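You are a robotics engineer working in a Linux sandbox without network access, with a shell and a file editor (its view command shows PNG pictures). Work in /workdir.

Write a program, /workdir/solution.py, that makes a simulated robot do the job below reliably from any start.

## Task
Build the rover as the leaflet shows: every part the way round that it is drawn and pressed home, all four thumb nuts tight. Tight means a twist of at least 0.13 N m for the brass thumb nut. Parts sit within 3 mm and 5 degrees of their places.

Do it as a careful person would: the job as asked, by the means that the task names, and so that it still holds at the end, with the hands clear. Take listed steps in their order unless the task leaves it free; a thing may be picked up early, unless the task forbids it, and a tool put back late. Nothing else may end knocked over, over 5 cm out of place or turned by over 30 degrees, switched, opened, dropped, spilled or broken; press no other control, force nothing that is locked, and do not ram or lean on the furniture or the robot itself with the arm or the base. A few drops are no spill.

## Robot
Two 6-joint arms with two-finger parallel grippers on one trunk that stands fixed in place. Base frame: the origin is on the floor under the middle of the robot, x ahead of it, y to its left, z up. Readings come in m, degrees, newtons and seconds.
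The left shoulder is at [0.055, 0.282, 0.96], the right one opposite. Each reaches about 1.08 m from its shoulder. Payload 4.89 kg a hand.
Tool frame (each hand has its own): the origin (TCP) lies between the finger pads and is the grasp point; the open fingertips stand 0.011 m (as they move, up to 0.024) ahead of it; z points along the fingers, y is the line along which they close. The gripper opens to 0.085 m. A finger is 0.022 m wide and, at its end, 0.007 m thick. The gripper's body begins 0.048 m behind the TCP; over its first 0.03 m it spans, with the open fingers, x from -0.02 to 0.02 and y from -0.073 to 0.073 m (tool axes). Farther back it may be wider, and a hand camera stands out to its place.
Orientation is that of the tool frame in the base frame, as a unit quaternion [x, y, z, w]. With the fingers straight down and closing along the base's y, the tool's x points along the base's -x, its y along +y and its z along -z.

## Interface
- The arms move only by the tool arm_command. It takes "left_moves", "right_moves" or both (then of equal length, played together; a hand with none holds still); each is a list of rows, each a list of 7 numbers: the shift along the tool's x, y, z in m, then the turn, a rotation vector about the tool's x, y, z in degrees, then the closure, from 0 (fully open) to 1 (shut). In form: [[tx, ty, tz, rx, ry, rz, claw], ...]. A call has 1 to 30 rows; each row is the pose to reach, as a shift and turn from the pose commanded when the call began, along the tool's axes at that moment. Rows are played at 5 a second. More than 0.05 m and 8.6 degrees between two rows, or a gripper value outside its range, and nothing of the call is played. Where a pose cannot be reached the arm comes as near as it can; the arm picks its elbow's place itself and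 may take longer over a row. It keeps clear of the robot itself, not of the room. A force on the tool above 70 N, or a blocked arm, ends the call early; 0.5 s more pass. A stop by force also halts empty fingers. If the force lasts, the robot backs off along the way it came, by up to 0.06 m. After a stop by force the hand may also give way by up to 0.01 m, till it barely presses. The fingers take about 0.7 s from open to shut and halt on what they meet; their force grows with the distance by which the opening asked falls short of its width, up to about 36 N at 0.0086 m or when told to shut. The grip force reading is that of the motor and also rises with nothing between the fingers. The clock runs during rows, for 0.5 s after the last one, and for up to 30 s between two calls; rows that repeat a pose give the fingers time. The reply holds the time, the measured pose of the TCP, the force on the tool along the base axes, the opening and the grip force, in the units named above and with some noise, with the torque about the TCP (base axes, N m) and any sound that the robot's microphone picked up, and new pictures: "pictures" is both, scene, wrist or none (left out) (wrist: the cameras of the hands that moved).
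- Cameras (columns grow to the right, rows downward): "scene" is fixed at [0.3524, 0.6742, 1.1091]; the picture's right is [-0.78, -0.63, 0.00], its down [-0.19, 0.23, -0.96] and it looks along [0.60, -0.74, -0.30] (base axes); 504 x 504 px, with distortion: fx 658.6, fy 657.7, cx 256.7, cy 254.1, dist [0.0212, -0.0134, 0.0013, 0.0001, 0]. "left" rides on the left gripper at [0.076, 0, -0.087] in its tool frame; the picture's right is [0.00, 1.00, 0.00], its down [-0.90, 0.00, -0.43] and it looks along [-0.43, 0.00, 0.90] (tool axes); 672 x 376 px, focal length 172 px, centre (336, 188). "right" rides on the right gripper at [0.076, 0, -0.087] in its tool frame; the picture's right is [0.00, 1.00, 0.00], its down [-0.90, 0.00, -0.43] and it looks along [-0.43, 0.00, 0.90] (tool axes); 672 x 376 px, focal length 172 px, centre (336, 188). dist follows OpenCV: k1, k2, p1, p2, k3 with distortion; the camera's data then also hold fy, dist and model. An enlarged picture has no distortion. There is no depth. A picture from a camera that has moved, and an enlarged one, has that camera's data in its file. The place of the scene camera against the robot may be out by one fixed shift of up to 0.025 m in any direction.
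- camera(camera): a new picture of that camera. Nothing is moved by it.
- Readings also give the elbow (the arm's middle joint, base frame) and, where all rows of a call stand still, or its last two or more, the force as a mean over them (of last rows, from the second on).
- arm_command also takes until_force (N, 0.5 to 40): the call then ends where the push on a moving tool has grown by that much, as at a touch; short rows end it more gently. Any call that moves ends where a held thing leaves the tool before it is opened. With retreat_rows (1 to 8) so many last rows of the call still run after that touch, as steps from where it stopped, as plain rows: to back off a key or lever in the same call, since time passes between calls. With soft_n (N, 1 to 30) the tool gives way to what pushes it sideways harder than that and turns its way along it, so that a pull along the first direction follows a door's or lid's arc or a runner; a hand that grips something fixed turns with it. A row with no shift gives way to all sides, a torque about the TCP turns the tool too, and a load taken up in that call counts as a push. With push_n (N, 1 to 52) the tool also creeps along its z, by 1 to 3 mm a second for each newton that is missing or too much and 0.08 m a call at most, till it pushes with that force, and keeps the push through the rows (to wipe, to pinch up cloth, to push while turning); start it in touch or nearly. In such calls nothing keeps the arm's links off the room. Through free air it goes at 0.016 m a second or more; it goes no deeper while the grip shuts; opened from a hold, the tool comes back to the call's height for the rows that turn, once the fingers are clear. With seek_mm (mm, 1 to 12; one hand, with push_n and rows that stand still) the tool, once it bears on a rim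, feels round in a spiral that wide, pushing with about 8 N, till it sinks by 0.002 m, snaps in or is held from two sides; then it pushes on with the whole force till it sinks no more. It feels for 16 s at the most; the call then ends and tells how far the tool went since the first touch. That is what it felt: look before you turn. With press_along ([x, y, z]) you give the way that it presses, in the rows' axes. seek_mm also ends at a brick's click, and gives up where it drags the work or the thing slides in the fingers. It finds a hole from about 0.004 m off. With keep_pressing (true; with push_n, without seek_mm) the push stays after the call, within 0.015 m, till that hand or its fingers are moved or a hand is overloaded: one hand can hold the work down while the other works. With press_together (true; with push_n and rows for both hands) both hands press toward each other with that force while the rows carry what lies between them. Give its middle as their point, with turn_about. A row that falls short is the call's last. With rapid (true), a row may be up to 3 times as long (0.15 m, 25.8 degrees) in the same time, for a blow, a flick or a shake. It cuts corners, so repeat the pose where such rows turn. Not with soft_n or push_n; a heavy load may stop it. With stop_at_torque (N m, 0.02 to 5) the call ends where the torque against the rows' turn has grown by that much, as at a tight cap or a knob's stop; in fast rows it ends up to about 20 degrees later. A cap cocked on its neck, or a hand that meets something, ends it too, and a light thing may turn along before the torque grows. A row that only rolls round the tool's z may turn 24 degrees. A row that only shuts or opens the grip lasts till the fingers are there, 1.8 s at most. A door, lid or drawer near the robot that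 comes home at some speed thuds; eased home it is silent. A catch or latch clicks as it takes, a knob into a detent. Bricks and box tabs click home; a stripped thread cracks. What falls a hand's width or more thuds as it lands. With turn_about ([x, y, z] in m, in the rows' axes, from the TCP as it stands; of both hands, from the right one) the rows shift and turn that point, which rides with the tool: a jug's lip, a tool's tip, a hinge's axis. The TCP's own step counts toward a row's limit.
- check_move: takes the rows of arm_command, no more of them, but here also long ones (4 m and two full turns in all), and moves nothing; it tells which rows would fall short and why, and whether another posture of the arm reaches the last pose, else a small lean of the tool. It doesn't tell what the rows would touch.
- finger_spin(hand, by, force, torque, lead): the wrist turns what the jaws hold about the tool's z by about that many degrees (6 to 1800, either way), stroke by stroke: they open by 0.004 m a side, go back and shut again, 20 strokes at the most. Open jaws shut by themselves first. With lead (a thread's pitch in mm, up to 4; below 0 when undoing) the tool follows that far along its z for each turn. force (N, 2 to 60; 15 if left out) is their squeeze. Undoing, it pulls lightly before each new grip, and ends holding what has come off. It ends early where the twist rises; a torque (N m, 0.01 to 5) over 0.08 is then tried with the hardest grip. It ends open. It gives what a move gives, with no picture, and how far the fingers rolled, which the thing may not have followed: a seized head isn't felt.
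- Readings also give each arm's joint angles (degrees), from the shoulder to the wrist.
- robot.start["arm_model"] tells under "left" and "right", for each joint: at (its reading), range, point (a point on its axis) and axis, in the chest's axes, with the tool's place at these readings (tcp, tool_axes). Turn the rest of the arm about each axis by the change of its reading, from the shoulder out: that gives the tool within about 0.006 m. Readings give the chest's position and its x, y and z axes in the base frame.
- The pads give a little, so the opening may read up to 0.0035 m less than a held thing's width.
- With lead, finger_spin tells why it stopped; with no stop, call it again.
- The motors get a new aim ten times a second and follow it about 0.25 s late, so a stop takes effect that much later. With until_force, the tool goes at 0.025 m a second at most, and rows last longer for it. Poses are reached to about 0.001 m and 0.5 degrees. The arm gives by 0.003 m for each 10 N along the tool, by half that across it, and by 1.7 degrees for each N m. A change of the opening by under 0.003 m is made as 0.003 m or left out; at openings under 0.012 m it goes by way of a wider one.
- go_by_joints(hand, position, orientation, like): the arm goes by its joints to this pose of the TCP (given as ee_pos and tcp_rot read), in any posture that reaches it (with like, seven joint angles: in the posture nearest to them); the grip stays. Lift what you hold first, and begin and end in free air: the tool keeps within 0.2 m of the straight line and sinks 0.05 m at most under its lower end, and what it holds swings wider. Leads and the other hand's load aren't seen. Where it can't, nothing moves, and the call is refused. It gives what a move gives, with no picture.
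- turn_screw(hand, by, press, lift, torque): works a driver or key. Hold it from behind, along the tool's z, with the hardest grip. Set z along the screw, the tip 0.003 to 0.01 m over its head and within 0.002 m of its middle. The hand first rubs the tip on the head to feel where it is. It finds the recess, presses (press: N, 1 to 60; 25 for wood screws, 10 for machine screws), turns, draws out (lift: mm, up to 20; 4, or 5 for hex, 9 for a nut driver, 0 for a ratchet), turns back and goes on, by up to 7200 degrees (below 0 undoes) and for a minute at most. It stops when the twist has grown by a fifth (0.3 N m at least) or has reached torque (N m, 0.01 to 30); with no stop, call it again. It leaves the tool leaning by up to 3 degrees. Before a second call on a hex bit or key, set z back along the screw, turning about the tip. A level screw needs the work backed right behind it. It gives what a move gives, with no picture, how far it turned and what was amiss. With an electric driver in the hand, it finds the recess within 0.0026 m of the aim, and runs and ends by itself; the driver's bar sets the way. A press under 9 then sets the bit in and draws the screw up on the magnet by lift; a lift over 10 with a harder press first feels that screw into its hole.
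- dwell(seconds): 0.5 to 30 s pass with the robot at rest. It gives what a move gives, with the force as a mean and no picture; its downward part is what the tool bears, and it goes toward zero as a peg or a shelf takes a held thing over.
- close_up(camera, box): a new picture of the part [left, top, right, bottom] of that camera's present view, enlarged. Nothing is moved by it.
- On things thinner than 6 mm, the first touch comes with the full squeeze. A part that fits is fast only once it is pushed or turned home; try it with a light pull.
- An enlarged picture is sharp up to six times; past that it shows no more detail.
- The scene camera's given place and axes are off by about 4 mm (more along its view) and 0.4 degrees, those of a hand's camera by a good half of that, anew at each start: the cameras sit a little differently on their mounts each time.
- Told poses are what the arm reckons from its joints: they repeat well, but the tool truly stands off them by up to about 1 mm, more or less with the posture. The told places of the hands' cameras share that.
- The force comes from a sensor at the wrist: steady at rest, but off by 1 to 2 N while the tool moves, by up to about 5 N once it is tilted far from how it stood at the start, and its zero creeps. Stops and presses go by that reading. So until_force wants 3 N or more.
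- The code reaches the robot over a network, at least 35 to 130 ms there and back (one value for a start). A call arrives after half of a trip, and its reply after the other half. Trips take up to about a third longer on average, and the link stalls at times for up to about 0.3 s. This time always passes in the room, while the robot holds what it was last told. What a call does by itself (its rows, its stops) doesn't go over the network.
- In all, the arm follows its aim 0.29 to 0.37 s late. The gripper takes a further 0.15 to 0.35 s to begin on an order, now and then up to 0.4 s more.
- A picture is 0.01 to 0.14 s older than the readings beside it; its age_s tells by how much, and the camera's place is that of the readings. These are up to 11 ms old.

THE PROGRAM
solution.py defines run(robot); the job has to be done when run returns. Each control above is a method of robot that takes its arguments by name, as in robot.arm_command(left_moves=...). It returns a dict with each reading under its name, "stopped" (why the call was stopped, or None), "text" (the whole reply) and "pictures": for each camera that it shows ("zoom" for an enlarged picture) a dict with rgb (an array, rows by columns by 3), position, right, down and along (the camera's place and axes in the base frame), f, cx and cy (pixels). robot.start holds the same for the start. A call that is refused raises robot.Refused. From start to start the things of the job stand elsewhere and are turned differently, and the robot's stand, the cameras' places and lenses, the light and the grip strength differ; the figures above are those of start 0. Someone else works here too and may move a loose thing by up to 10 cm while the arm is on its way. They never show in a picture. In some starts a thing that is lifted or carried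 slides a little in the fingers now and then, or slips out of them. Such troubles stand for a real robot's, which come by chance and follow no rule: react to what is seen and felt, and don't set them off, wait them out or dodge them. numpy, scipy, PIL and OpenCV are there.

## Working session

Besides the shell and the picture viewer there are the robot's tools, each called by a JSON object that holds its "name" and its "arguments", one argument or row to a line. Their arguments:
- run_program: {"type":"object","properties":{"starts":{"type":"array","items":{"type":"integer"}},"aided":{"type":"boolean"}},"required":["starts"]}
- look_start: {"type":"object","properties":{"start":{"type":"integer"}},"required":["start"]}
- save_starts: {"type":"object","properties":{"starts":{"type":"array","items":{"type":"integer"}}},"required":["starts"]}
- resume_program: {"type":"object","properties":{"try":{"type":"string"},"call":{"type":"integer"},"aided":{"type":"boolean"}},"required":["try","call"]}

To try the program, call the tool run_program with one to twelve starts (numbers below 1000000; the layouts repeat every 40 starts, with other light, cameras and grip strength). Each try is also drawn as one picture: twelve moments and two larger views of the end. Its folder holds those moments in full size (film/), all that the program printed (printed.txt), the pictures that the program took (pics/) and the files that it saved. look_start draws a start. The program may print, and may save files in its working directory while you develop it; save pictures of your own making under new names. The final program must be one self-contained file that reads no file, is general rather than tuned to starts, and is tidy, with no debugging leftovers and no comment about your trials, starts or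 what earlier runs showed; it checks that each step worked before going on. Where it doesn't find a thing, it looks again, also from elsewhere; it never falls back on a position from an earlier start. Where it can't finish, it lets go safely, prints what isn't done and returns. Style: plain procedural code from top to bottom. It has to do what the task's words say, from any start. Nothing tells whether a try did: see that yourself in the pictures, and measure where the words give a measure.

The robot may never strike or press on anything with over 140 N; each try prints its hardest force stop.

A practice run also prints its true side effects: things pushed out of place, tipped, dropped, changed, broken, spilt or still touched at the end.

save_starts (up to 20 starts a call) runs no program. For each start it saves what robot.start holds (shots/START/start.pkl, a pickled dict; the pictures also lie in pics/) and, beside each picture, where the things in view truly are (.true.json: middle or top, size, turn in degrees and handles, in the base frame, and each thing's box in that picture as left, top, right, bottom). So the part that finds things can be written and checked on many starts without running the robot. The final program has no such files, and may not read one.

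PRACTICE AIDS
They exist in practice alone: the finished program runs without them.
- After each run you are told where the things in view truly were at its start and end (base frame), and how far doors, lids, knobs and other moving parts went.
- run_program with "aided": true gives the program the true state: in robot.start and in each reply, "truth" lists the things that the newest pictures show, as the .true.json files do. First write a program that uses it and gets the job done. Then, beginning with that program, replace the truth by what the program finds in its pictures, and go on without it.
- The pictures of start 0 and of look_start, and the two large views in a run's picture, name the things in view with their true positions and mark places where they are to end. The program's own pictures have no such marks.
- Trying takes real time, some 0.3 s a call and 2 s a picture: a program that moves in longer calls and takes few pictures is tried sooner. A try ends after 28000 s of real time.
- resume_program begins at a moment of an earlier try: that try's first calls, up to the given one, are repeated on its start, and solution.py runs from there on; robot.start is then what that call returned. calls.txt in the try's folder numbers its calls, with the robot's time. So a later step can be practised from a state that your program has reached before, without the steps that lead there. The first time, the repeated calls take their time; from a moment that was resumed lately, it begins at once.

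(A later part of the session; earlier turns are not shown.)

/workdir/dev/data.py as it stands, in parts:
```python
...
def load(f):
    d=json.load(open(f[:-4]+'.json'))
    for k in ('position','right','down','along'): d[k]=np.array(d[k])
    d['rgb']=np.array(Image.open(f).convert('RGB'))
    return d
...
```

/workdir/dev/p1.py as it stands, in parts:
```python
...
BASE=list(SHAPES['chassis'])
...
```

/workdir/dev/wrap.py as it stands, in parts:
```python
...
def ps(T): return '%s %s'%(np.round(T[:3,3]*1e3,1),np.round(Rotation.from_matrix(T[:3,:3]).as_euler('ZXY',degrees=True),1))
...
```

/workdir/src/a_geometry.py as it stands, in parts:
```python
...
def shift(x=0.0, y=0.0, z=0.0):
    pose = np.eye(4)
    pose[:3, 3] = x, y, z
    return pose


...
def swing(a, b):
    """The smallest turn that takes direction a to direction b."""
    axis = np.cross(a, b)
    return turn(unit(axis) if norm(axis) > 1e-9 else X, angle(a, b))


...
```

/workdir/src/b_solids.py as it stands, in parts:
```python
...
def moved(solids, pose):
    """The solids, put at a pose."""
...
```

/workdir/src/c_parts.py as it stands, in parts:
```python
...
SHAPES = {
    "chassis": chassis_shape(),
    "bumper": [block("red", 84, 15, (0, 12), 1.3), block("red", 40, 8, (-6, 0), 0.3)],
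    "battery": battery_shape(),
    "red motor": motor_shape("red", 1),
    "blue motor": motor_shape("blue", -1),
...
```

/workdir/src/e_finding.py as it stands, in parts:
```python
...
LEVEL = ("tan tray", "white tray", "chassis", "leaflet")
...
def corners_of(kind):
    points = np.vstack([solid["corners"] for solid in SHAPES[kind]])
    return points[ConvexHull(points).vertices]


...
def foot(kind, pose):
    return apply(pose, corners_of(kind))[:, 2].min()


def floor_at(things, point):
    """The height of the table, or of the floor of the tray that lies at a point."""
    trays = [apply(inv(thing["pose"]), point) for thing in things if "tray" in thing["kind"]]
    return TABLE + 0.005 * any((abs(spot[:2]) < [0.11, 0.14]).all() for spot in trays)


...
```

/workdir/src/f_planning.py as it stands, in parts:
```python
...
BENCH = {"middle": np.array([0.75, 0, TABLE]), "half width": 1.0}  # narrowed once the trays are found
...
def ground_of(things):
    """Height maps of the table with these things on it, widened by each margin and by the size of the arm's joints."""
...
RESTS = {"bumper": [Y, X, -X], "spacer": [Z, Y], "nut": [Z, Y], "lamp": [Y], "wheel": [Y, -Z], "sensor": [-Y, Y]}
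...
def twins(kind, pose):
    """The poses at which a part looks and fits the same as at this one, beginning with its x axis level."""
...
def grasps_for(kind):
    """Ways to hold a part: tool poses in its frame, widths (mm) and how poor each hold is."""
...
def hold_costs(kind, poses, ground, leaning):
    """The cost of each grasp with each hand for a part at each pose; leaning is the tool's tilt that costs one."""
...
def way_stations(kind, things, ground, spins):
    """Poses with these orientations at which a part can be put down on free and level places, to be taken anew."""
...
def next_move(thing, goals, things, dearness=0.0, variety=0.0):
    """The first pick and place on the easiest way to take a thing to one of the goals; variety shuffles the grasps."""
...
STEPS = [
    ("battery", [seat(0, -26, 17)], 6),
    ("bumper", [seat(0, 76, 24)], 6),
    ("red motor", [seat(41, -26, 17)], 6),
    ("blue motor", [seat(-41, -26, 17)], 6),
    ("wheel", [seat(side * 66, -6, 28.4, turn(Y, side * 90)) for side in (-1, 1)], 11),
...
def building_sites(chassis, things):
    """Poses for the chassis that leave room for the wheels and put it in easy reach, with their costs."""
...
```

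View /workdir/tmp/a.png

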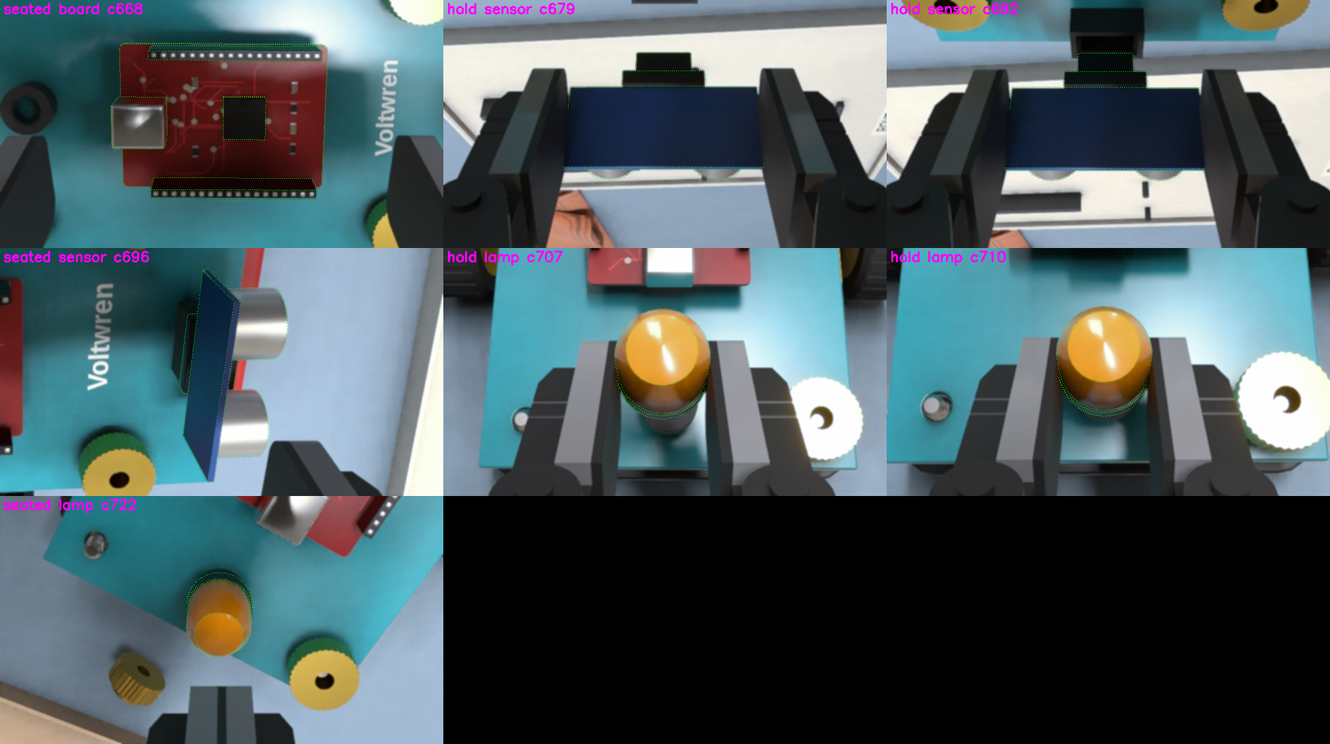

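```bash
cd /workdir
cat tmp/p_even.txt tmp/p_odd.txt | grep -v chassis.: | sort -n | sed 's/|bat.*|dec/|dec/' | cut -c1-170; cd dev; cat > p2.py <<'EOF'
from p1 import *
def world(i,upto):
    SHAPES['chassis']=list(BASE); corners_of.cache_clear()
    W=pickle.load(open(f'../tmp/w{i}.pkl','rb'))['things']; ch=[t for t in W if t['kind']=='chassis'][0]
    BENCH.update({'middle':np.mean([t['pose'][:3,3] for t in W if 'tray' in t['kind']],0),'half width':0.6})
    for t in W:
        if t['kind'] not in LEVEL and t['kind']!='deck':
            f=floor_at(W,t['pose'][:3,3]); d=f-foot(t['kind'],t['pose'])
            if abs(d)<.004 or d>0: t['pose']=shift(0,0,d)@t['pose']
    if upto=='chassis': return W,ch
    G,c=building_sites(ch,W); m=next_move(ch,G,W,c)
    if m: ch['pose']=m['to']
    for kind,seats,_ in STEPS:
        if kind==upto: return W,ch,[t for t in W if t['kind']==kind][0],[p for st in seats for p in twins(kind,ch['pose']@st)]
        W[:]=[x for x in W if x['kind']!=kind]
        for s in seats: SHAPES['chassis']+=moved(SHAPES[kind],s)
        corners_of.cache_clear()
def diag(i,kind):
    W,ch,t,goals=world(i,kind); others=[o for o in W if o is not t]; g=ground_of(others); grasps,widths,poor=grasps_for(kind)
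    tk=hold_costs(kind,twins(kind,t['pose']),g,45).min(0); lv=hold_costs(kind,goals,g,30).min(0)
    st=way_stations(kind,others,g,[swing(up,Z) for up in RESTS.get(kind,[Z])]); ho=hold_costs(kind,st,g,45)
    print(i,kind,'mid',BENCH['middle'][:2],ps(t['pose']),'rover',ps(ch['pose']),'take',(tk<np.inf).sum(1),'leave',(lv<np.inf).sum(1),'stations',len(st),'st->goal',((ho+lv)<np.inf).any((1,2)).sum(),'start->st',((ho+tk)<np.inf).any((1,2)).sum())
    return W,ch,t,goals
if __name__=='__main__':
    for i in sys.argv[2:]: diag(int(i),sys.argv[1])
EOF
python p2.py sensor 3 5 7 25 26 39 & python p2.py lamp 3 14 23 31 32; wait
```

```text
0: site 6.9 r12.3 [865.  19.] y30 |dec L5(14/15) |nut R3(14/15) R4(16/15) R4(15/15) R5(11/15) |boa R6 |sen R6(58/30) |lam R9(50/45) 53s
1: site 4.3 l8.3 [784.  81.] y60 |dec L3 |nut R4(13/15) R3 R3(21/15) R4(15/15) |boa R3 |sen R15(13/15)> L6(60/30) |lam R15> R6(60/30) 70s
2: site 3.5 l7.0 [784.  85.] y0 |dec L2 |nut R3(15/15) R3 R3 R15(24/60)> L3 |boa R2 |sen R7(43/45) |lam R8(34/60) 73s
3: site 3.0 r6.9 [773.  32.] y90 |dec L3 |nut R2 R3 R2 R4(12/15) |boa R3 |sen NONE |lam NONE 70s
4: site 2.8 r7.3 [798. -79.] y-90 |dec L4 |nut R2 R4(14/15) R3 R4(12/15) |boa R2 |sen L7(47/45) |lam R9(35/60) 68s
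5: site 2.4 r6.4 [779. -25.] y0 |dec L3 |nut R3 R2 R4(16/15) R4(14/15) |boa R3 |sen NONE |lam R8(49/45) 64s
6: site 2.5 r7.3 [783. -61.] y-90 |dec L3 |nut R4(17/15) R3 R3 R5(13/15) |boa R3(14/15) |sen R7(59/30) |lam R8(50/45) 73s
7: site 4.2 l8.4 [826.  61.] y0 |dec L4 |nut R13> R2 R3 R3(11/15) L3 |boa R3(16/15) |sen NONE |lam R16(16/0)> R6(60/30) 86s
8: site 3.3 r6.9 [735. -70.] y-75 |dec L3 |nut R3 R3 R4 R3 |boa R6(28/15) |sen R16> L6(45/45) |lam R8(50/45) 87s
9: site 2.4 l6.0 [715.  70.] y90 |dec L3 |nut R2 R2 R3 R4(11/15) |boa R3 |sen R15> R6(45/45) |lam R16> R6(60/30) 80s
10: site 2.8 r6.7 [754. -12.] y-75 |dec L3 |nut R2 R3 R3 R4 |boa R2 |sen R9(61/30) |lam R17(9/30)> R6(60/30) 66s
11: site 3.0 l6.9 [787.  31.] y-60 |dec L5(10/15) |nut R2 R3 R4(12/0) R3(14/15) |boa R3 |sen R15(16/15)> L6(45/45) |lam R8(49/45) 60s
12: site 2.6 l6.7 [780.  25.] y0 |dec L3 |nut R3 R27(30/30)> R15(30/60)> R2 R3 R4(15/15) |boa R6(11/15) |sen R6(57/30) |lam R7(48/45) 78s
13: site 3.4 l7.1 [776.  89.] y0 |dec L4 |nut R2 R2 R5(17/15) L3 |boa R3 |sen R14> R6(45/45) |lam R15> R6(60/30) 61s
14: site 4.0 l8.7 [825.  53.] y-15 |dec L6(14/15) |nut R2 R5(14/15) R4(15/15) R4(15/15) |boa R3 |sen R7(44/45) |lam NONE 61s
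15: site 7.5 CHASSIS STUCK |dec L5(14/15) |nut R3 R3(18/15) R13> L4(15/15) NONE |boa R3(15/15) |sen R7(46/45) |lam R18(25/30)> L6(60/30) 49s
16: site 2.2 r6.2 [720. -72.] y0 |dec L3 |nut R2 R5(8/15) R2 R3 |boa R3 |sen R6(57/30) |lam R7(50/45) 63s
17: site 2.0 l5.5 [752.   3.] y-5 |dec L2 |nut R2 R4(14/15) R3 R3 |boa R3 |sen R8(46/45) |lam R17(11/15)> R6(60/30) 84s
18: site 1.8 r5.3 [743.  92.] y36 |dec L3 |nut R3 R2 L3 R5(18/15) |boa R2 |sen R6(57/30) |lam R8(48/45) 130s
19: site 4.8 l8.9 [833. 109.] y30 |dec L3 |nut R2 R3(14/15) R11(16/15)> L2 L6(15/15) |boa R11> L2 |sen L9(44/60) |lam R8(51/45) 131s
20: site 3.1 l7.5 [796.  20.] y30 |dec L3 |nut R2 R3 R3(19/15) R4(14/15) |boa R5 |sen R14(14/15)> R6(45/45) |lam R8(51/45) 59s
21: site 3.7 l7.7 [744.  91.] y-75 |dec L3 |nut R3 R4(14/15) R5 R4(14/15) |boa R2 |sen R15(12/15)> L6(60/30) |lam R15> R6(60/30) 73s
22: site 2.2 l5.8 [719.  -3.] y0 |dec L2 |nut R3 R3 R4(16/15) R3 |boa R2 |sen R14(15/0)> R6(45/45) |lam R7(49/45) 76s
23: site 2.2 l6.0 [705.  95.] y90 |dec L3 |nut R2 R3 R3 R5(14/15) |boa R2 |sen R6(58/30) |lam NONE 65s
24: site 2.5 r6.5 [776. -30.] y0 |dec L3 |nut R2 R2 R3 R3 |boa R2 |sen R14> R6(45/45) |lam R10(52/45) 70s
25: site 3.4 l7.3 [793.  81.] y75 |dec L3 |nut R4(15/15) R3 R14(44/45)> L2 R3(16/15) |boa R2 |sen NONE |lam R8(34/60) 62s
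26: site 3.4 l7.0 [794.  53.] y-15 |dec L3 |nut R5(13/15) R4(17/15) R4 R4(12/15) |boa R3 |sen NONE |lam R8(49/45) 58s
27: site 2.4 l6.0 [694. 106.] y90 |dec L3 |nut R5(15/15) R2 R3(21/0) R3 |boa R2 |sen R17> R6(60/30) |lam R15(10/15)> R6(60/30) 61s
28: site 2.2 l6.1 [759.  20.] y75 |dec L4 |nut R4(15/0) R3 R3 R4(15/15) |boa R2 |sen R14> R6(45/45) |lam R17(15/0)> R6(60/30) 67s
29: site 2.5 l6.2 [715.  81.] y90 |dec L3 |nut R3 R3 R3 R4 |boa R2 |sen R6(58/30) |lam R8(47/45) 65s
30: site 6.8 CHASSIS STUCK |dec L5(21/15) |nut R4(5/15) R4(7/15) R15> L4(15/15) NONE |boa R4(16/15) |sen NONE |lam R9(48/45) 113s
31: site 3.2 l6.7 [753.  72.] y0 |dec L2 |nut R2 R4(12/15) R3 R3(20/15) |boa R5(12/15) |sen R14(14/15)> R6(45/45) |lam NONE 155s
32: site 5.0 l9.2 [824.  61.] y90 |dec L3 |nut R2 R4(15/15) L3 L3(12/0) |boa R4 |sen R14> R6(45/45) |lam NONE 122s
33: site 3.9 r8.1 [824. -10.] y0 |dec NONE |nut R5(16/15) R4(15/15) R3 R3(15/15) |boa R3 |sen R16(29/30)> L6(45/45) |lam R16> R6(60/30) 115s
34: site 2.2 l5.9 [609.  27.] y90 |dec L3 |nut R2 R2 R3 R3 |boa R6(15/15) |sen R16(16/15)> R6(60/30) |lam R8(51/45) 179s
35: site 3.6 CHASSIS STUCK |dec NONE |nut L3 R4(14/15) R13(17/15)> L3 NONE |boa R7(16/15) |sen NONE |lam R8(50/45) 137s
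36: site 5.4 CHASSIS STUCK |dec NONE |nut R3 R3(9/15) NONE NONE |boa R4(16/15) |sen NONE |lam R9(49/45) 77s
37: site 2.4 l6.1 [754.  68.] y-30 |dec L3 |nut R3 R2 R3 R3 |boa R2 |sen R10(55/60) |lam R12(42/60) 121s
38: site 1.5 r5.1 [763.  38.] y52 |dec L3 |nut R4(14/15) R2 R3 R3 |boa R3 |sen R16(17/30)> R6(45/45) |lam R7(49/45) 133s
39: site 3.5 l7.0 [778. 100.] y0 |dec L2 |nut R2 R3 R6(15/15) R4(19/15) |boa R3 |sen NONE |lam R15> R6(60/30) 130s
3 lamp mid [0.83 0.08] [ 955.7 -216.3  754.3] [ 145.56   84.76 -135.02] rover [772.8  32.3 740. ] [-0.  0.  0.] take [0 0] leave [210 210] stations 60 st->goal 32 start->st 0
14 lamp mid [0.87 0.02] [1023.3 -242.1  749.4] [ -26.21   86.2  -164.47] rover [824.5  52.8 740. ] [-105.    0.    0.] take [0 0] leave [210 210] stations 60 st->goal 36 start->st 0
23 lamp mid [0.74 0.08] [ 682.4 -266.   754.9] [-59.28  82.9  144.71] rover [705.   94.5 740. ] [-0.  0.  0.] take [0 0] leave [210 210] stations 60 st->goal 47 start->st 0
31 lamp mid [0.78 0.03] [ 784.7 -354.6  749.2] [  18.74   83.49 -118.77] rover [753.1  71.7 740. ] [-90.   0.   0.] take [0 0] leave [210 210] stations 60 st->goal 42 start->st 0
32 lamp mid [0.83 0.03] [ 988.3 -204.8  749.5] [-111.26   81.56  123.  ] rover [823.9  61.  740. ] [-0.  0.  0.] take [0 0] leave [210 210] stations 60 st->goal 50 start->st 0
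3 sensor mid [0.83 0.08] [976.8 -46.1 748.2] [ 96.33 -87.58 -22.46] rover [772.8  32.3 740. ] [-0.  0.  0.] take [0 0] leave [279 165] stations 120 st->goal 31 start->st 0
5 sensor mid [ 0.84 -0.03] [ 686.7 -115.5  748.2] [-122.05  -87.99  -21.47] rover [778.5 -25.2 740. ] [-90.   0.   0.] take [0 0] leave [165 161] stations 120 st->goal 30 start->st 0
7 sensor mid [0.89 0.03] [981.1 -84.9 748.2] [104.81 -85.6  -21.21] rover [825.7  61.1 740. ] [-90.   0.   0.] take [0 0] leave [150  95] stations 120 st->goal 30 start->st 0
25 sensor mid [0.83 0.08] [933.2 -92.6 753.7] [  60.21  -88.86 -130.19] rover [792.8  81.3 740. ] [-15.   0.   0.] take [0 0] leave [255 115] stations 120 st->goal 23 start->st 0
26 sensor mid [0.83 0.02] [928.2 -93.8 748.9] [ 118.45  -88.54 -155.72] rover [794.5  52.7 740. ] [-105.    0.    0.] take [0 0] leave [122 111] stations 120 st->goal 23 start->st 0
39 sensor mid [0.84 0.08] [899.7 -44.2 748.1] [100.17 -88.18   7.65] rover [777.6  99.8 740. ] [-90.   0.   0.] take [0 0] leave [184 111] stations 120 st->goal 23 start->st 0
```

```bash
cd /workdir && wc -l src/*.py && ls dev runs | head -100
```

```text
  112 src/a_geometry.py
  101 src/b_solids.py
  158 src/c_parts.py
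  191 src/d_vision.py
  274 src/e_finding.py
  252 src/f_planning.py
  205 src/g_motion.py
  160 src/h_survey.py
  389 src/i_handling.py
  131 src/j_job.py
 1973 total
dev:
build.py
c1.py
core.py
data.py
det.py
e1.py
ed.py
exp0.py
f1.py
f2.py
fit0.py
kin0.py
kv.py
lib0.py
m1.py
m2.py
m3.py
m4.py
m5.py
m6.py
m7.py
m8.py
m9.py
mont.py
mot1.py
p1.py
p2.py
pf2.py
t1.py
t2.py
t3.py
t4.py
t5.py
t6.py
t7.py
t8.py
t9.py
tb.py
v1.py
v2.py
v3.py
wrap.py
x1.py

runs:
003_start3
004_start3
005_start0
005_start1
006_start0
006_start1
006_start2
006_start3
007_start10
007_start11
007_start12
007_start13
007_start14
007_start15
007_start4
007_start5
007_start6
007_start7
007_start8
007_start9
008_start16
008_start17
008_start18
008_start19
008_start20
008_start21
008_start22
008_start23
008_start24
008_start25
008_start26
008_start27
009_start28
009_start29
009_start30
009_start31
009_start32
009_start33
009_start34
009_start35
009_start36
009_start37
009_start38
009_start39
010_start34
011_start34
012_start34
013_start34
014_start34
015_start34
016_start34
017_start34
018_start34
019_start34
```

```bash
cd /workdir && cat src/a_geometry.py src/b_solids.py src/c_parts.py
```

```text
import functools
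import itertools
import re

import cv2
import numpy as np
from scipy import ndimage
from scipy.spatial import ConvexHull
from scipy.spatial.transform import Rotation

# ---------------------------------------------------------------- frames

MM = 0.001
X, Y, Z = np.eye(3)
inv = np.linalg.inv


def dot(a, b):
    return (np.asarray(a, float) * b).sum(-1)


def norm(v):
    return np.sqrt(dot(v, v))


def unit(v):
    return np.asarray(v, float) / np.maximum(norm(v), 1e-12)[..., None]


def shift(x=0.0, y=0.0, z=0.0):
    pose = np.eye(4)
    pose[:3, 3] = x, y, z
    return pose


def turn(axis, degrees):
    pose = np.eye(4)
    pose[:3, :3] = cv2.Rodrigues(np.radians(degrees) * np.asarray(axis, float))[0]
    return pose


def placed(pose, point):
    """The same orientation, at another point."""
    pose = pose.copy()
    pose[:3, 3] = point
    return pose


def apply(pose, points):
    """Points carried by a pose, or by each of several poses."""
    spun = np.asarray(points, float) @ pose[..., :3, :3].swapaxes(-1, -2)
    return spun + (pose[..., None, :3, 3] if np.ndim(points) > 1 else pose[..., :3, 3])


def rotvec(pose):
    return np.degrees(Rotation.from_matrix(pose[:3, :3]).as_rotvec())


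def swing(a, b):
    """The smallest turn that takes direction a to direction b."""
    axis = np.cross(a, b)
    return turn(unit(axis) if norm(axis) > 1e-9 else X, angle(a, b))


def heading(v):
    return np.degrees(np.arctan2(v[1], v[0]))


def angle(a, b):
    return np.degrees(np.arctan2(norm(np.cross(a, b)), dot(a, b)))


def wrap(degrees):
    return (degrees + 180.0) % 360.0 - 180.0


DOWN = turn(Y, 180)


def tool_down(yaw, lean=0.0, toward=0.0):
    """Fingers down, rolled by yaw, then leant so that they point a little toward a heading."""
    axis = np.array([np.sin(np.radians(toward)), -np.cos(np.radians(toward)), 0.0])
    return turn(axis, lean) @ turn(Z, yaw) @ DOWN


# ---------------------------------------------------------------- arm kinematics

HANDS = ("left", "right")
SIDE = {"left": 1.0, "right": -1.0}
OTHER = {"left": "right", "right": "left"}


def posture(hand, poses):
    """The elbow-up arm for tool poses: stretch (m), wrist angles (degrees) and the middles of the wrist's joints."""
    side = SIDE[hand]
    base = np.array([0.06, 0.42 * side, 0.96])
    y, z = poses[..., :3, 1], poses[..., :3, 2]
    wrist = poses[..., :3, 3] - 0.242 * z
    to_wrist = wrist - base
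    swivel = np.arctan2(to_wrist[..., 1], to_wrist[..., 0]) + side * np.arcsin(np.minimum(1, 0.134 / norm(to_wrist[..., :2])))
    ahead = np.stack([np.cos(swivel), np.sin(swivel), 0 * swivel], -1)
    across = np.cross(Z, ahead)
    link = unit(np.cross(z, across))
    knuckle = wrist - 0.1 * link
    forearm = knuckle + side * 0.127 * across
    zero = np.cross(link, z)
    return {
        "stretch": np.hypot(dot(knuckle - base, ahead), knuckle[..., 2] - base[2]),
        "yaw": np.degrees(np.arcsin(np.clip(dot(z, across), -1, 1))),
        "roll": np.degrees(np.arctan2(dot(np.cross(zero, y), z), dot(zero, y))),
        "joints": np.stack([wrist, knuckle, forearm], -2),
    }


# ---------------------------------------------------------------- shapes (sizes in mm)


def hull(colour, corners):
    """A convex solid: its faces, and its edges with the faces on either side."""
    corners = np.asarray(corners, float) * MM
    shell = ConvexHull(corners)
    planes, face = np.unique(np.round(shell.equations, 7), axis=0, return_inverse=True)
    own, opposite = np.nonzero(face[:, None] < face[shell.neighbors])
    sides = planes[np.stack([face[own], face[shell.neighbors[own, opposite]]], 1), :3]
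    middle = (corners.min(0) + corners.max(0)) / 2
    return {
        "colour": colour,
        "corners": corners,
        "triangles": shell.simplices,
        "normals": planes[:, :3],
        "offsets": -planes[:, 3],
        "edges": shell.simplices[own[:, None], (opposite[:, None] + [1, 2]) % 3],
        "sides": sides,
        "crisp": (sides[:, 0] * sides[:, 1]).sum(1) < 0.6,
        "middle": middle,
        "radius": norm(corners - middle).max(),
    }


def block(colour, x, y, z, bevel=0.0):
    """A box; each of x, y, z is a span, or a width about zero."""
    spans = np.array([(-v / 2, v / 2) if np.isscalar(v) else v for v in (x, y, z)], float)
    signs = np.array([[a, b, c] for a in (-1, 1) for b in (-1, 1) for c in (-1, 1)])
    half = abs(spans[:, 1] - spans[:, 0]) / 2
    insets = bevel * (1 - np.eye(3)) if bevel else np.zeros((1, 3))
    return hull(colour, np.vstack([spans.mean(1) + signs * (half - inset) for inset in insets]))


def rod(colour, profile, axis=2, at=(0, 0), facets=20):
    """A round solid about an axis, from (place along the axis, diameter) pairs."""
    around = np.linspace(0, 2 * np.pi, facets, endpoint=False)
    circle = np.stack([np.cos(around), np.sin(around)], 1) / (1 + np.cos(np.pi / facets))
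    return hull(colour, np.vstack([np.insert(at + circle * width, axis, place, 1) for place, width in profile]))


def frame(colour, at, inner, wall, z, lead=0.8):
    """Four walls round a rectangular socket, with a lead-in at the top."""
    (x, y), (a, b) = at, np.array(inner) / 2
    section = [(0, z[0]), (0, z[1] - lead), (lead, z[1]), (wall, z[1]), (wall, z[0])]
    sides = [[(1, 1), (1, -1)], [(-1, 1), (-1, -1)], [(1, 1), (-1, 1)], [(1, -1), (-1, -1)]]
    return [hull(colour, [[x + u * (a + d), y + v * (b + d), h] for d, h in section for u, v in ends]) for ends in sides]


def plate(colour, width, length, z, radius):
    """A flat plate with rounded corners."""
    arc = np.radians(np.linspace(0, 90, 5))
    quarter = np.stack([np.cos(arc), np.sin(arc)], 1) * radius + [width / 2 - radius, length / 2 - radius]
    return hull(colour, [[a * x, b * y, h] for x, y in quarter for a in (-1, 1) for b in (-1, 1) for h in z])


def cast(solids, origin, rays):
    """Where unit rays first meet the solids: distance, index of the solid (-1 for none) and face normal."""
    depth, which, facing = np.full(len(rays), np.inf), np.full(len(rays), -1), np.zeros((len(rays), 3))
    for index, solid in enumerate(solids):
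        to_middle = solid["middle"] - origin
        near = np.flatnonzero(to_middle @ to_middle - (rays @ to_middle) ** 2 < solid["radius"] ** 2)
        if not len(near):
            continue
        slope = rays[near] @ solid["normals"].T + 1e-12
        reach = (solid["offsets"] - solid["normals"] @ origin) / slope
        entries = np.where(slope < 0, reach, -np.inf)
        entry = entries.max(1)
        hit = (entry > 0) & (entry < np.where(slope > 0, reach, np.inf).min(1)) & (entry < depth[near])
        depth[near[hit]], which[near[hit]] = entry[hit], index
        facing[near[hit]] = solid["normals"][entries[hit].argmax(1)]
    return depth, which, facing


def moved(solids, pose):
    """The solids, put at a pose."""
    spin = pose[:3, :3].T
    return [
        {
            **solid,
            "corners": apply(pose, solid["corners"]),
            "middle": apply(pose, solid["middle"]),
            "normals": solid["normals"] @ spin,
            "offsets": solid["offsets"] + solid["normals"] @ spin @ pose[:3, 3],
            "sides": solid["sides"] @ spin,
        }
        for solid in solids
    ]


def skin(solids, spacing):
    """Points all over the solids' surfaces."""
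    points = [solid["corners"] for solid in solids]
    for a, b, c in np.vstack([solid["corners"][solid["triangles"]] for solid in solids]):
        count = int(1.5 * norm([a - b, b - c, c - a]).max() / spacing) + 1
        u, v = np.array(np.tril_indices(count + 1))[..., None] / count
        points.append(a + u * (b - a) + v * (c - b))
    points = np.vstack(points)
    return points[np.unique(np.round(points / spacing) @ [1e6, 1e3, 1], return_index=True)[1]]


# ---------------------------------------------------------------- the kit
# Each part is described as it sits in the rover: y forward, z up.

TABLE = 0.74
POSTS = [(-37, -76), (37, -76), (-37, 42), (37, 42)]


def chassis_shape():
    solids = [plate("black", 107.7, 175.7, (14, 17), 10), block("steel", 24, (-49, -43), (17, 17.3))]
    solids += frame("black", (0, -26), (27.2, 49.2), 2.4, (17, 23))
    solids += frame("black", (0, 76), (40.5, 8.5), 2.4, (17, 24))
    for x, colour in ((41, "red"), (-41, "blue")):
        solids += frame("black", (x, -26), (19.5, 66.5), 2.4, (17, 23))
        solids.append(block(colour, (x - 8.5, x + 8.5), (-57, -39), (17, 17.3)))
    for post in POSTS:
        solids.append(rod("black", [(17, 4.8), (44, 4.8)], at=post, facets=10))
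        solids.append(rod("steel", [(44, 4.9), (52.3, 4.9), (53, 3.4)], at=post, facets=10))
    return solids


def battery_shape():
    def section(y, inset):
        rim = [(12 - inset, 8.5 - inset), (13 - inset, 7.5 - inset)]
        return [[a * x, y, 8.5 + b * z] for x, z in rim for a in (-1, 1) for b in (-1, 1)]

    return [
        hull("orange", section(-12.6, 0) + section(23, 0) + section(24, 1)),
        hull("black", section(-12.6, 0) + section(-20, 0) + section(-21, 1)),
        rod("steel", [(-24, 7.8), (-21, 7.8)], 1, (6.2, 8.5), 8),
        rod("steel", [(-24, 5.2), (-21, 5.2)], 1, (-6.2, 8.5), 8),
    ]


def motor_shape(colour, side):
    return [
        block("yellow", 19, (-9, 33), (0, 22.5), 1),
        block("yellow", 19, (-33, -9), (0, 3), 0.5),
        rod("steel", [(-24, 18.6), (-9, 18.6)], 1, (0, 12)),
        rod(colour, [(-33, 16), (-31.5, 18.6), (-24, 18.6)], 1, (0, 12)),
        rod("black", [(side * 9.5, 5.6), (side * 9.55, 5.6)], 0, (20, 11), 12),
    ]


def wheel_shape():
    """About the z axis, the axle pointing down."""
    return [
        rod("black", [(-10, 52.3), (-7.8, 56), (7.8, 56), (10, 52.3)], facets=32),
        rod("yellow", [(-10.1, 42), (10.1, 42)], facets=24),
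        rod("yellow", [(-15, 9.2), (-10.1, 9.2)], facets=12),
        rod("steel", [(-26, 3.4), (-25.2, 5), (-15, 5)], facets=12),
    ]


def deck_shape():
    solids = [block("teal", 96, 160, (0, 3))]
    solids += [rod("", [(-0.05, 6), (3.05, 6)], at=(x, y + 8), facets=12) for x, y in POSTS]
    solids += frame("black", (0, -6), (12.6, 40.6), 3, (3, 14)) + frame("black", (0, 70), (14.6, 8.6), 2.2, (3, 11))
    return solids + [rod("black", [(3, 14.6), (10, 14.6)], at=(0, -64)), rod("", [(9, 8.4), (10.05, 8.4)], at=(0, -64))]


def board_shape():
    return [
        plate("red", 42.2, 58, (0, 1.6), 1.5),
        block("black", 12, 40, (-10, 0)),
        block("steel", 12, (-30, -16), (1.6, 11.6), 0.3),
        block("black", 12.5, (0, 12), (1.6, 2.5)),
        block("black", (18.2, 20.6), (-20, 26), (1.6, 10.2)),
        block("black", (-20.6, -18.2), (-20, 26), (1.6, 10.2)),
    ]


def sensor_shape():
    solids = [block("black", 14, 8, (-7, 0), 0.4), block("black", 20.4, 13, (0, 3.8), 0.3)]
    solids.append(block("blue", 44.8, (-5.3, -3.9), (3.8, 24)))
    for x in (-13, 13):
        solids += [rod("steel", [(-3.9, 16), (8.2, 16)], 1, (x, 14)), rod("black", [(8, 12), (8.25, 12)], 1, (x, 14))]
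    return solids


def tray_shape(colour):
    return [block(colour, 213, 273, (0, 5))] + frame(colour, (0, 0), (213, 273), 3.7, (0, 10))


def white_tray_shape():
    pegs = [rod("black", [(5, 4), (15, 4)], at=(x, -11), facets=8) for x in (-80, -30, 20, 70)]
    return tray_shape("white") + pegs + [block("black", (x - 3, x + 3), (34, 126), (5, 17)) for x in (-45, 45)]


def tan_tray_shape():
    solids = tray_shape("tan") + [rod("black", [(5, 14.6), (12, 14.6)], at=(30, 105))]
    solids += frame("black", (-50, 105), (14.6, 8.6), 2.2, (5, 13)) + frame("black", (-45, 5), (40.8, 8.8), 2.5, (5, 12))
    return solids + frame("black", (68, -50), (12.8, 40.8), 2.8, (5, 16.5))


SHAPES = {
    "chassis": chassis_shape(),
    "bumper": [block("red", 84, 15, (0, 12), 1.3), block("red", 40, 8, (-6, 0), 0.3)],
    "battery": battery_shape(),
    "red motor": motor_shape("red", 1),
    "blue motor": motor_shape("blue", -1),
    "wheel": wheel_shape(),
    "spacer": [rod("white", [(-14, 12.9), (14, 12.9)]), rod("black", [(-14.05, 5.7), (14.05, 5.7)], facets=12)],
    "deck": deck_shape(),
    "nut": [
        rod("brass", [(2.5, 19.8), (11, 19.8)]),
        rod("brass", [(0, 12), (2.5, 12)]),
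        rod("", [(-0.05, 5.4), (11.05, 5.4)], facets=12),
    ],
    "board": board_shape(),
    "lamp": [
        rod("black", [(-6.2, 6.4), (-5.5, 7.8), (0, 7.8)], facets=12),
        rod("black", [(0, 17.8), (5, 17.8)]),
        rod("amber", [(5, 17), (16, 16.6), (20.6, 12.1)]),
    ],
    "sensor": sensor_shape(),
    "white tray": white_tray_shape(),
    "tan tray": tan_tray_shape(),
    "leaflet": [hull("white", [[x, y, z] for x, z in ((0, 0), (160, 300), (170, 0)) for y in (-209, 209)])],
}


# ---------------------------------------------------------------- the gripper


def fingertip(opening):
    """How far the fingertips stand ahead of the TCP at an opening (both in mm)."""
    return np.sqrt(57.5**2 - (opening / 2 - 5.7) ** 2) - 33.6


def closure(opening):
    """The claw value that gives an opening in mm."""
    return float(np.interp(opening, [0, 13.2, 25.2, 43.2, 60, 85.2], [1, 0.85, 0.7, 0.5, 0.3, 0]))


@functools.cache
def gripper_shape(opening):
    """The two pads first, then the links, the body and the camera, in the tool's frame."""
    a, t = opening / 2, fingertip(opening)
    knee = np.array([0.62 * a + 9.7, 0.62 * t - 57])
    links = [
        (7.5, [(a + 7, t - 6), (a + 11.5, t - 7), (a + 13.5, t - 13), (a + 13.5, t - 50), (a + 7, t - 50)]),
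        (13.5, [(a + 1.5, t - 42), (a + 8, t - 38), (a + 28, t - 44), (a + 32, t - 51), (a + 26, t - 58), (a + 3, t - 52)]),
        (13.5, [(a + 2, t - 46), (a + 14, t - 46), (19, -78), (8, -78)]),
        (17.8, [knee + [-6.5, 3], knee + [6.5, 3], (7, -84), (20, -84)]),
        (11, [(a + 20, t - 52), (a + 32, t - 50), (0.4 * a + 59, t - 96), (0.4 * a + 52, t - 103), (28, -92), (28, -76)]),
    ]
    pad = [(7.5, t), (10, t - 1), (11, t - 3.5), (11, t - 37.5)]
    solids = [hull("black", [[b * x, s * y, z] for x, z in pad for b in (-1, 1) for y in (a, a + 7.3)]) for s in (-1, 1)]
    solids += [hull("black", [[b * x, s * y, z] for y, z in side for b in (-1, 1)]) for x, side in links for s in (-1, 1)]
    return solids + [
        hull("black", [[b * 17, s * y, z] for y, z in ((18, -48), (40, -76), (38, -100)) for b in (-1, 1) for s in (-1, 1)]),
        rod("black", [(-96, 66), (-101, 76), (-190, 78)], facets=12),
        block("black", (-54, -30), 33, (-119, -81)),
        hull("black", [[x, y, z] for x, z in ((36, -115), (36, -127), (75, -100), (75, -111)) for y in (-7, 7)]),
        hull("black", [[x, y, z] for x, z in ((65, -92), (86, -81), (99, -104), (77, -116)) for y in (-16, 16)]),
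    ]
```

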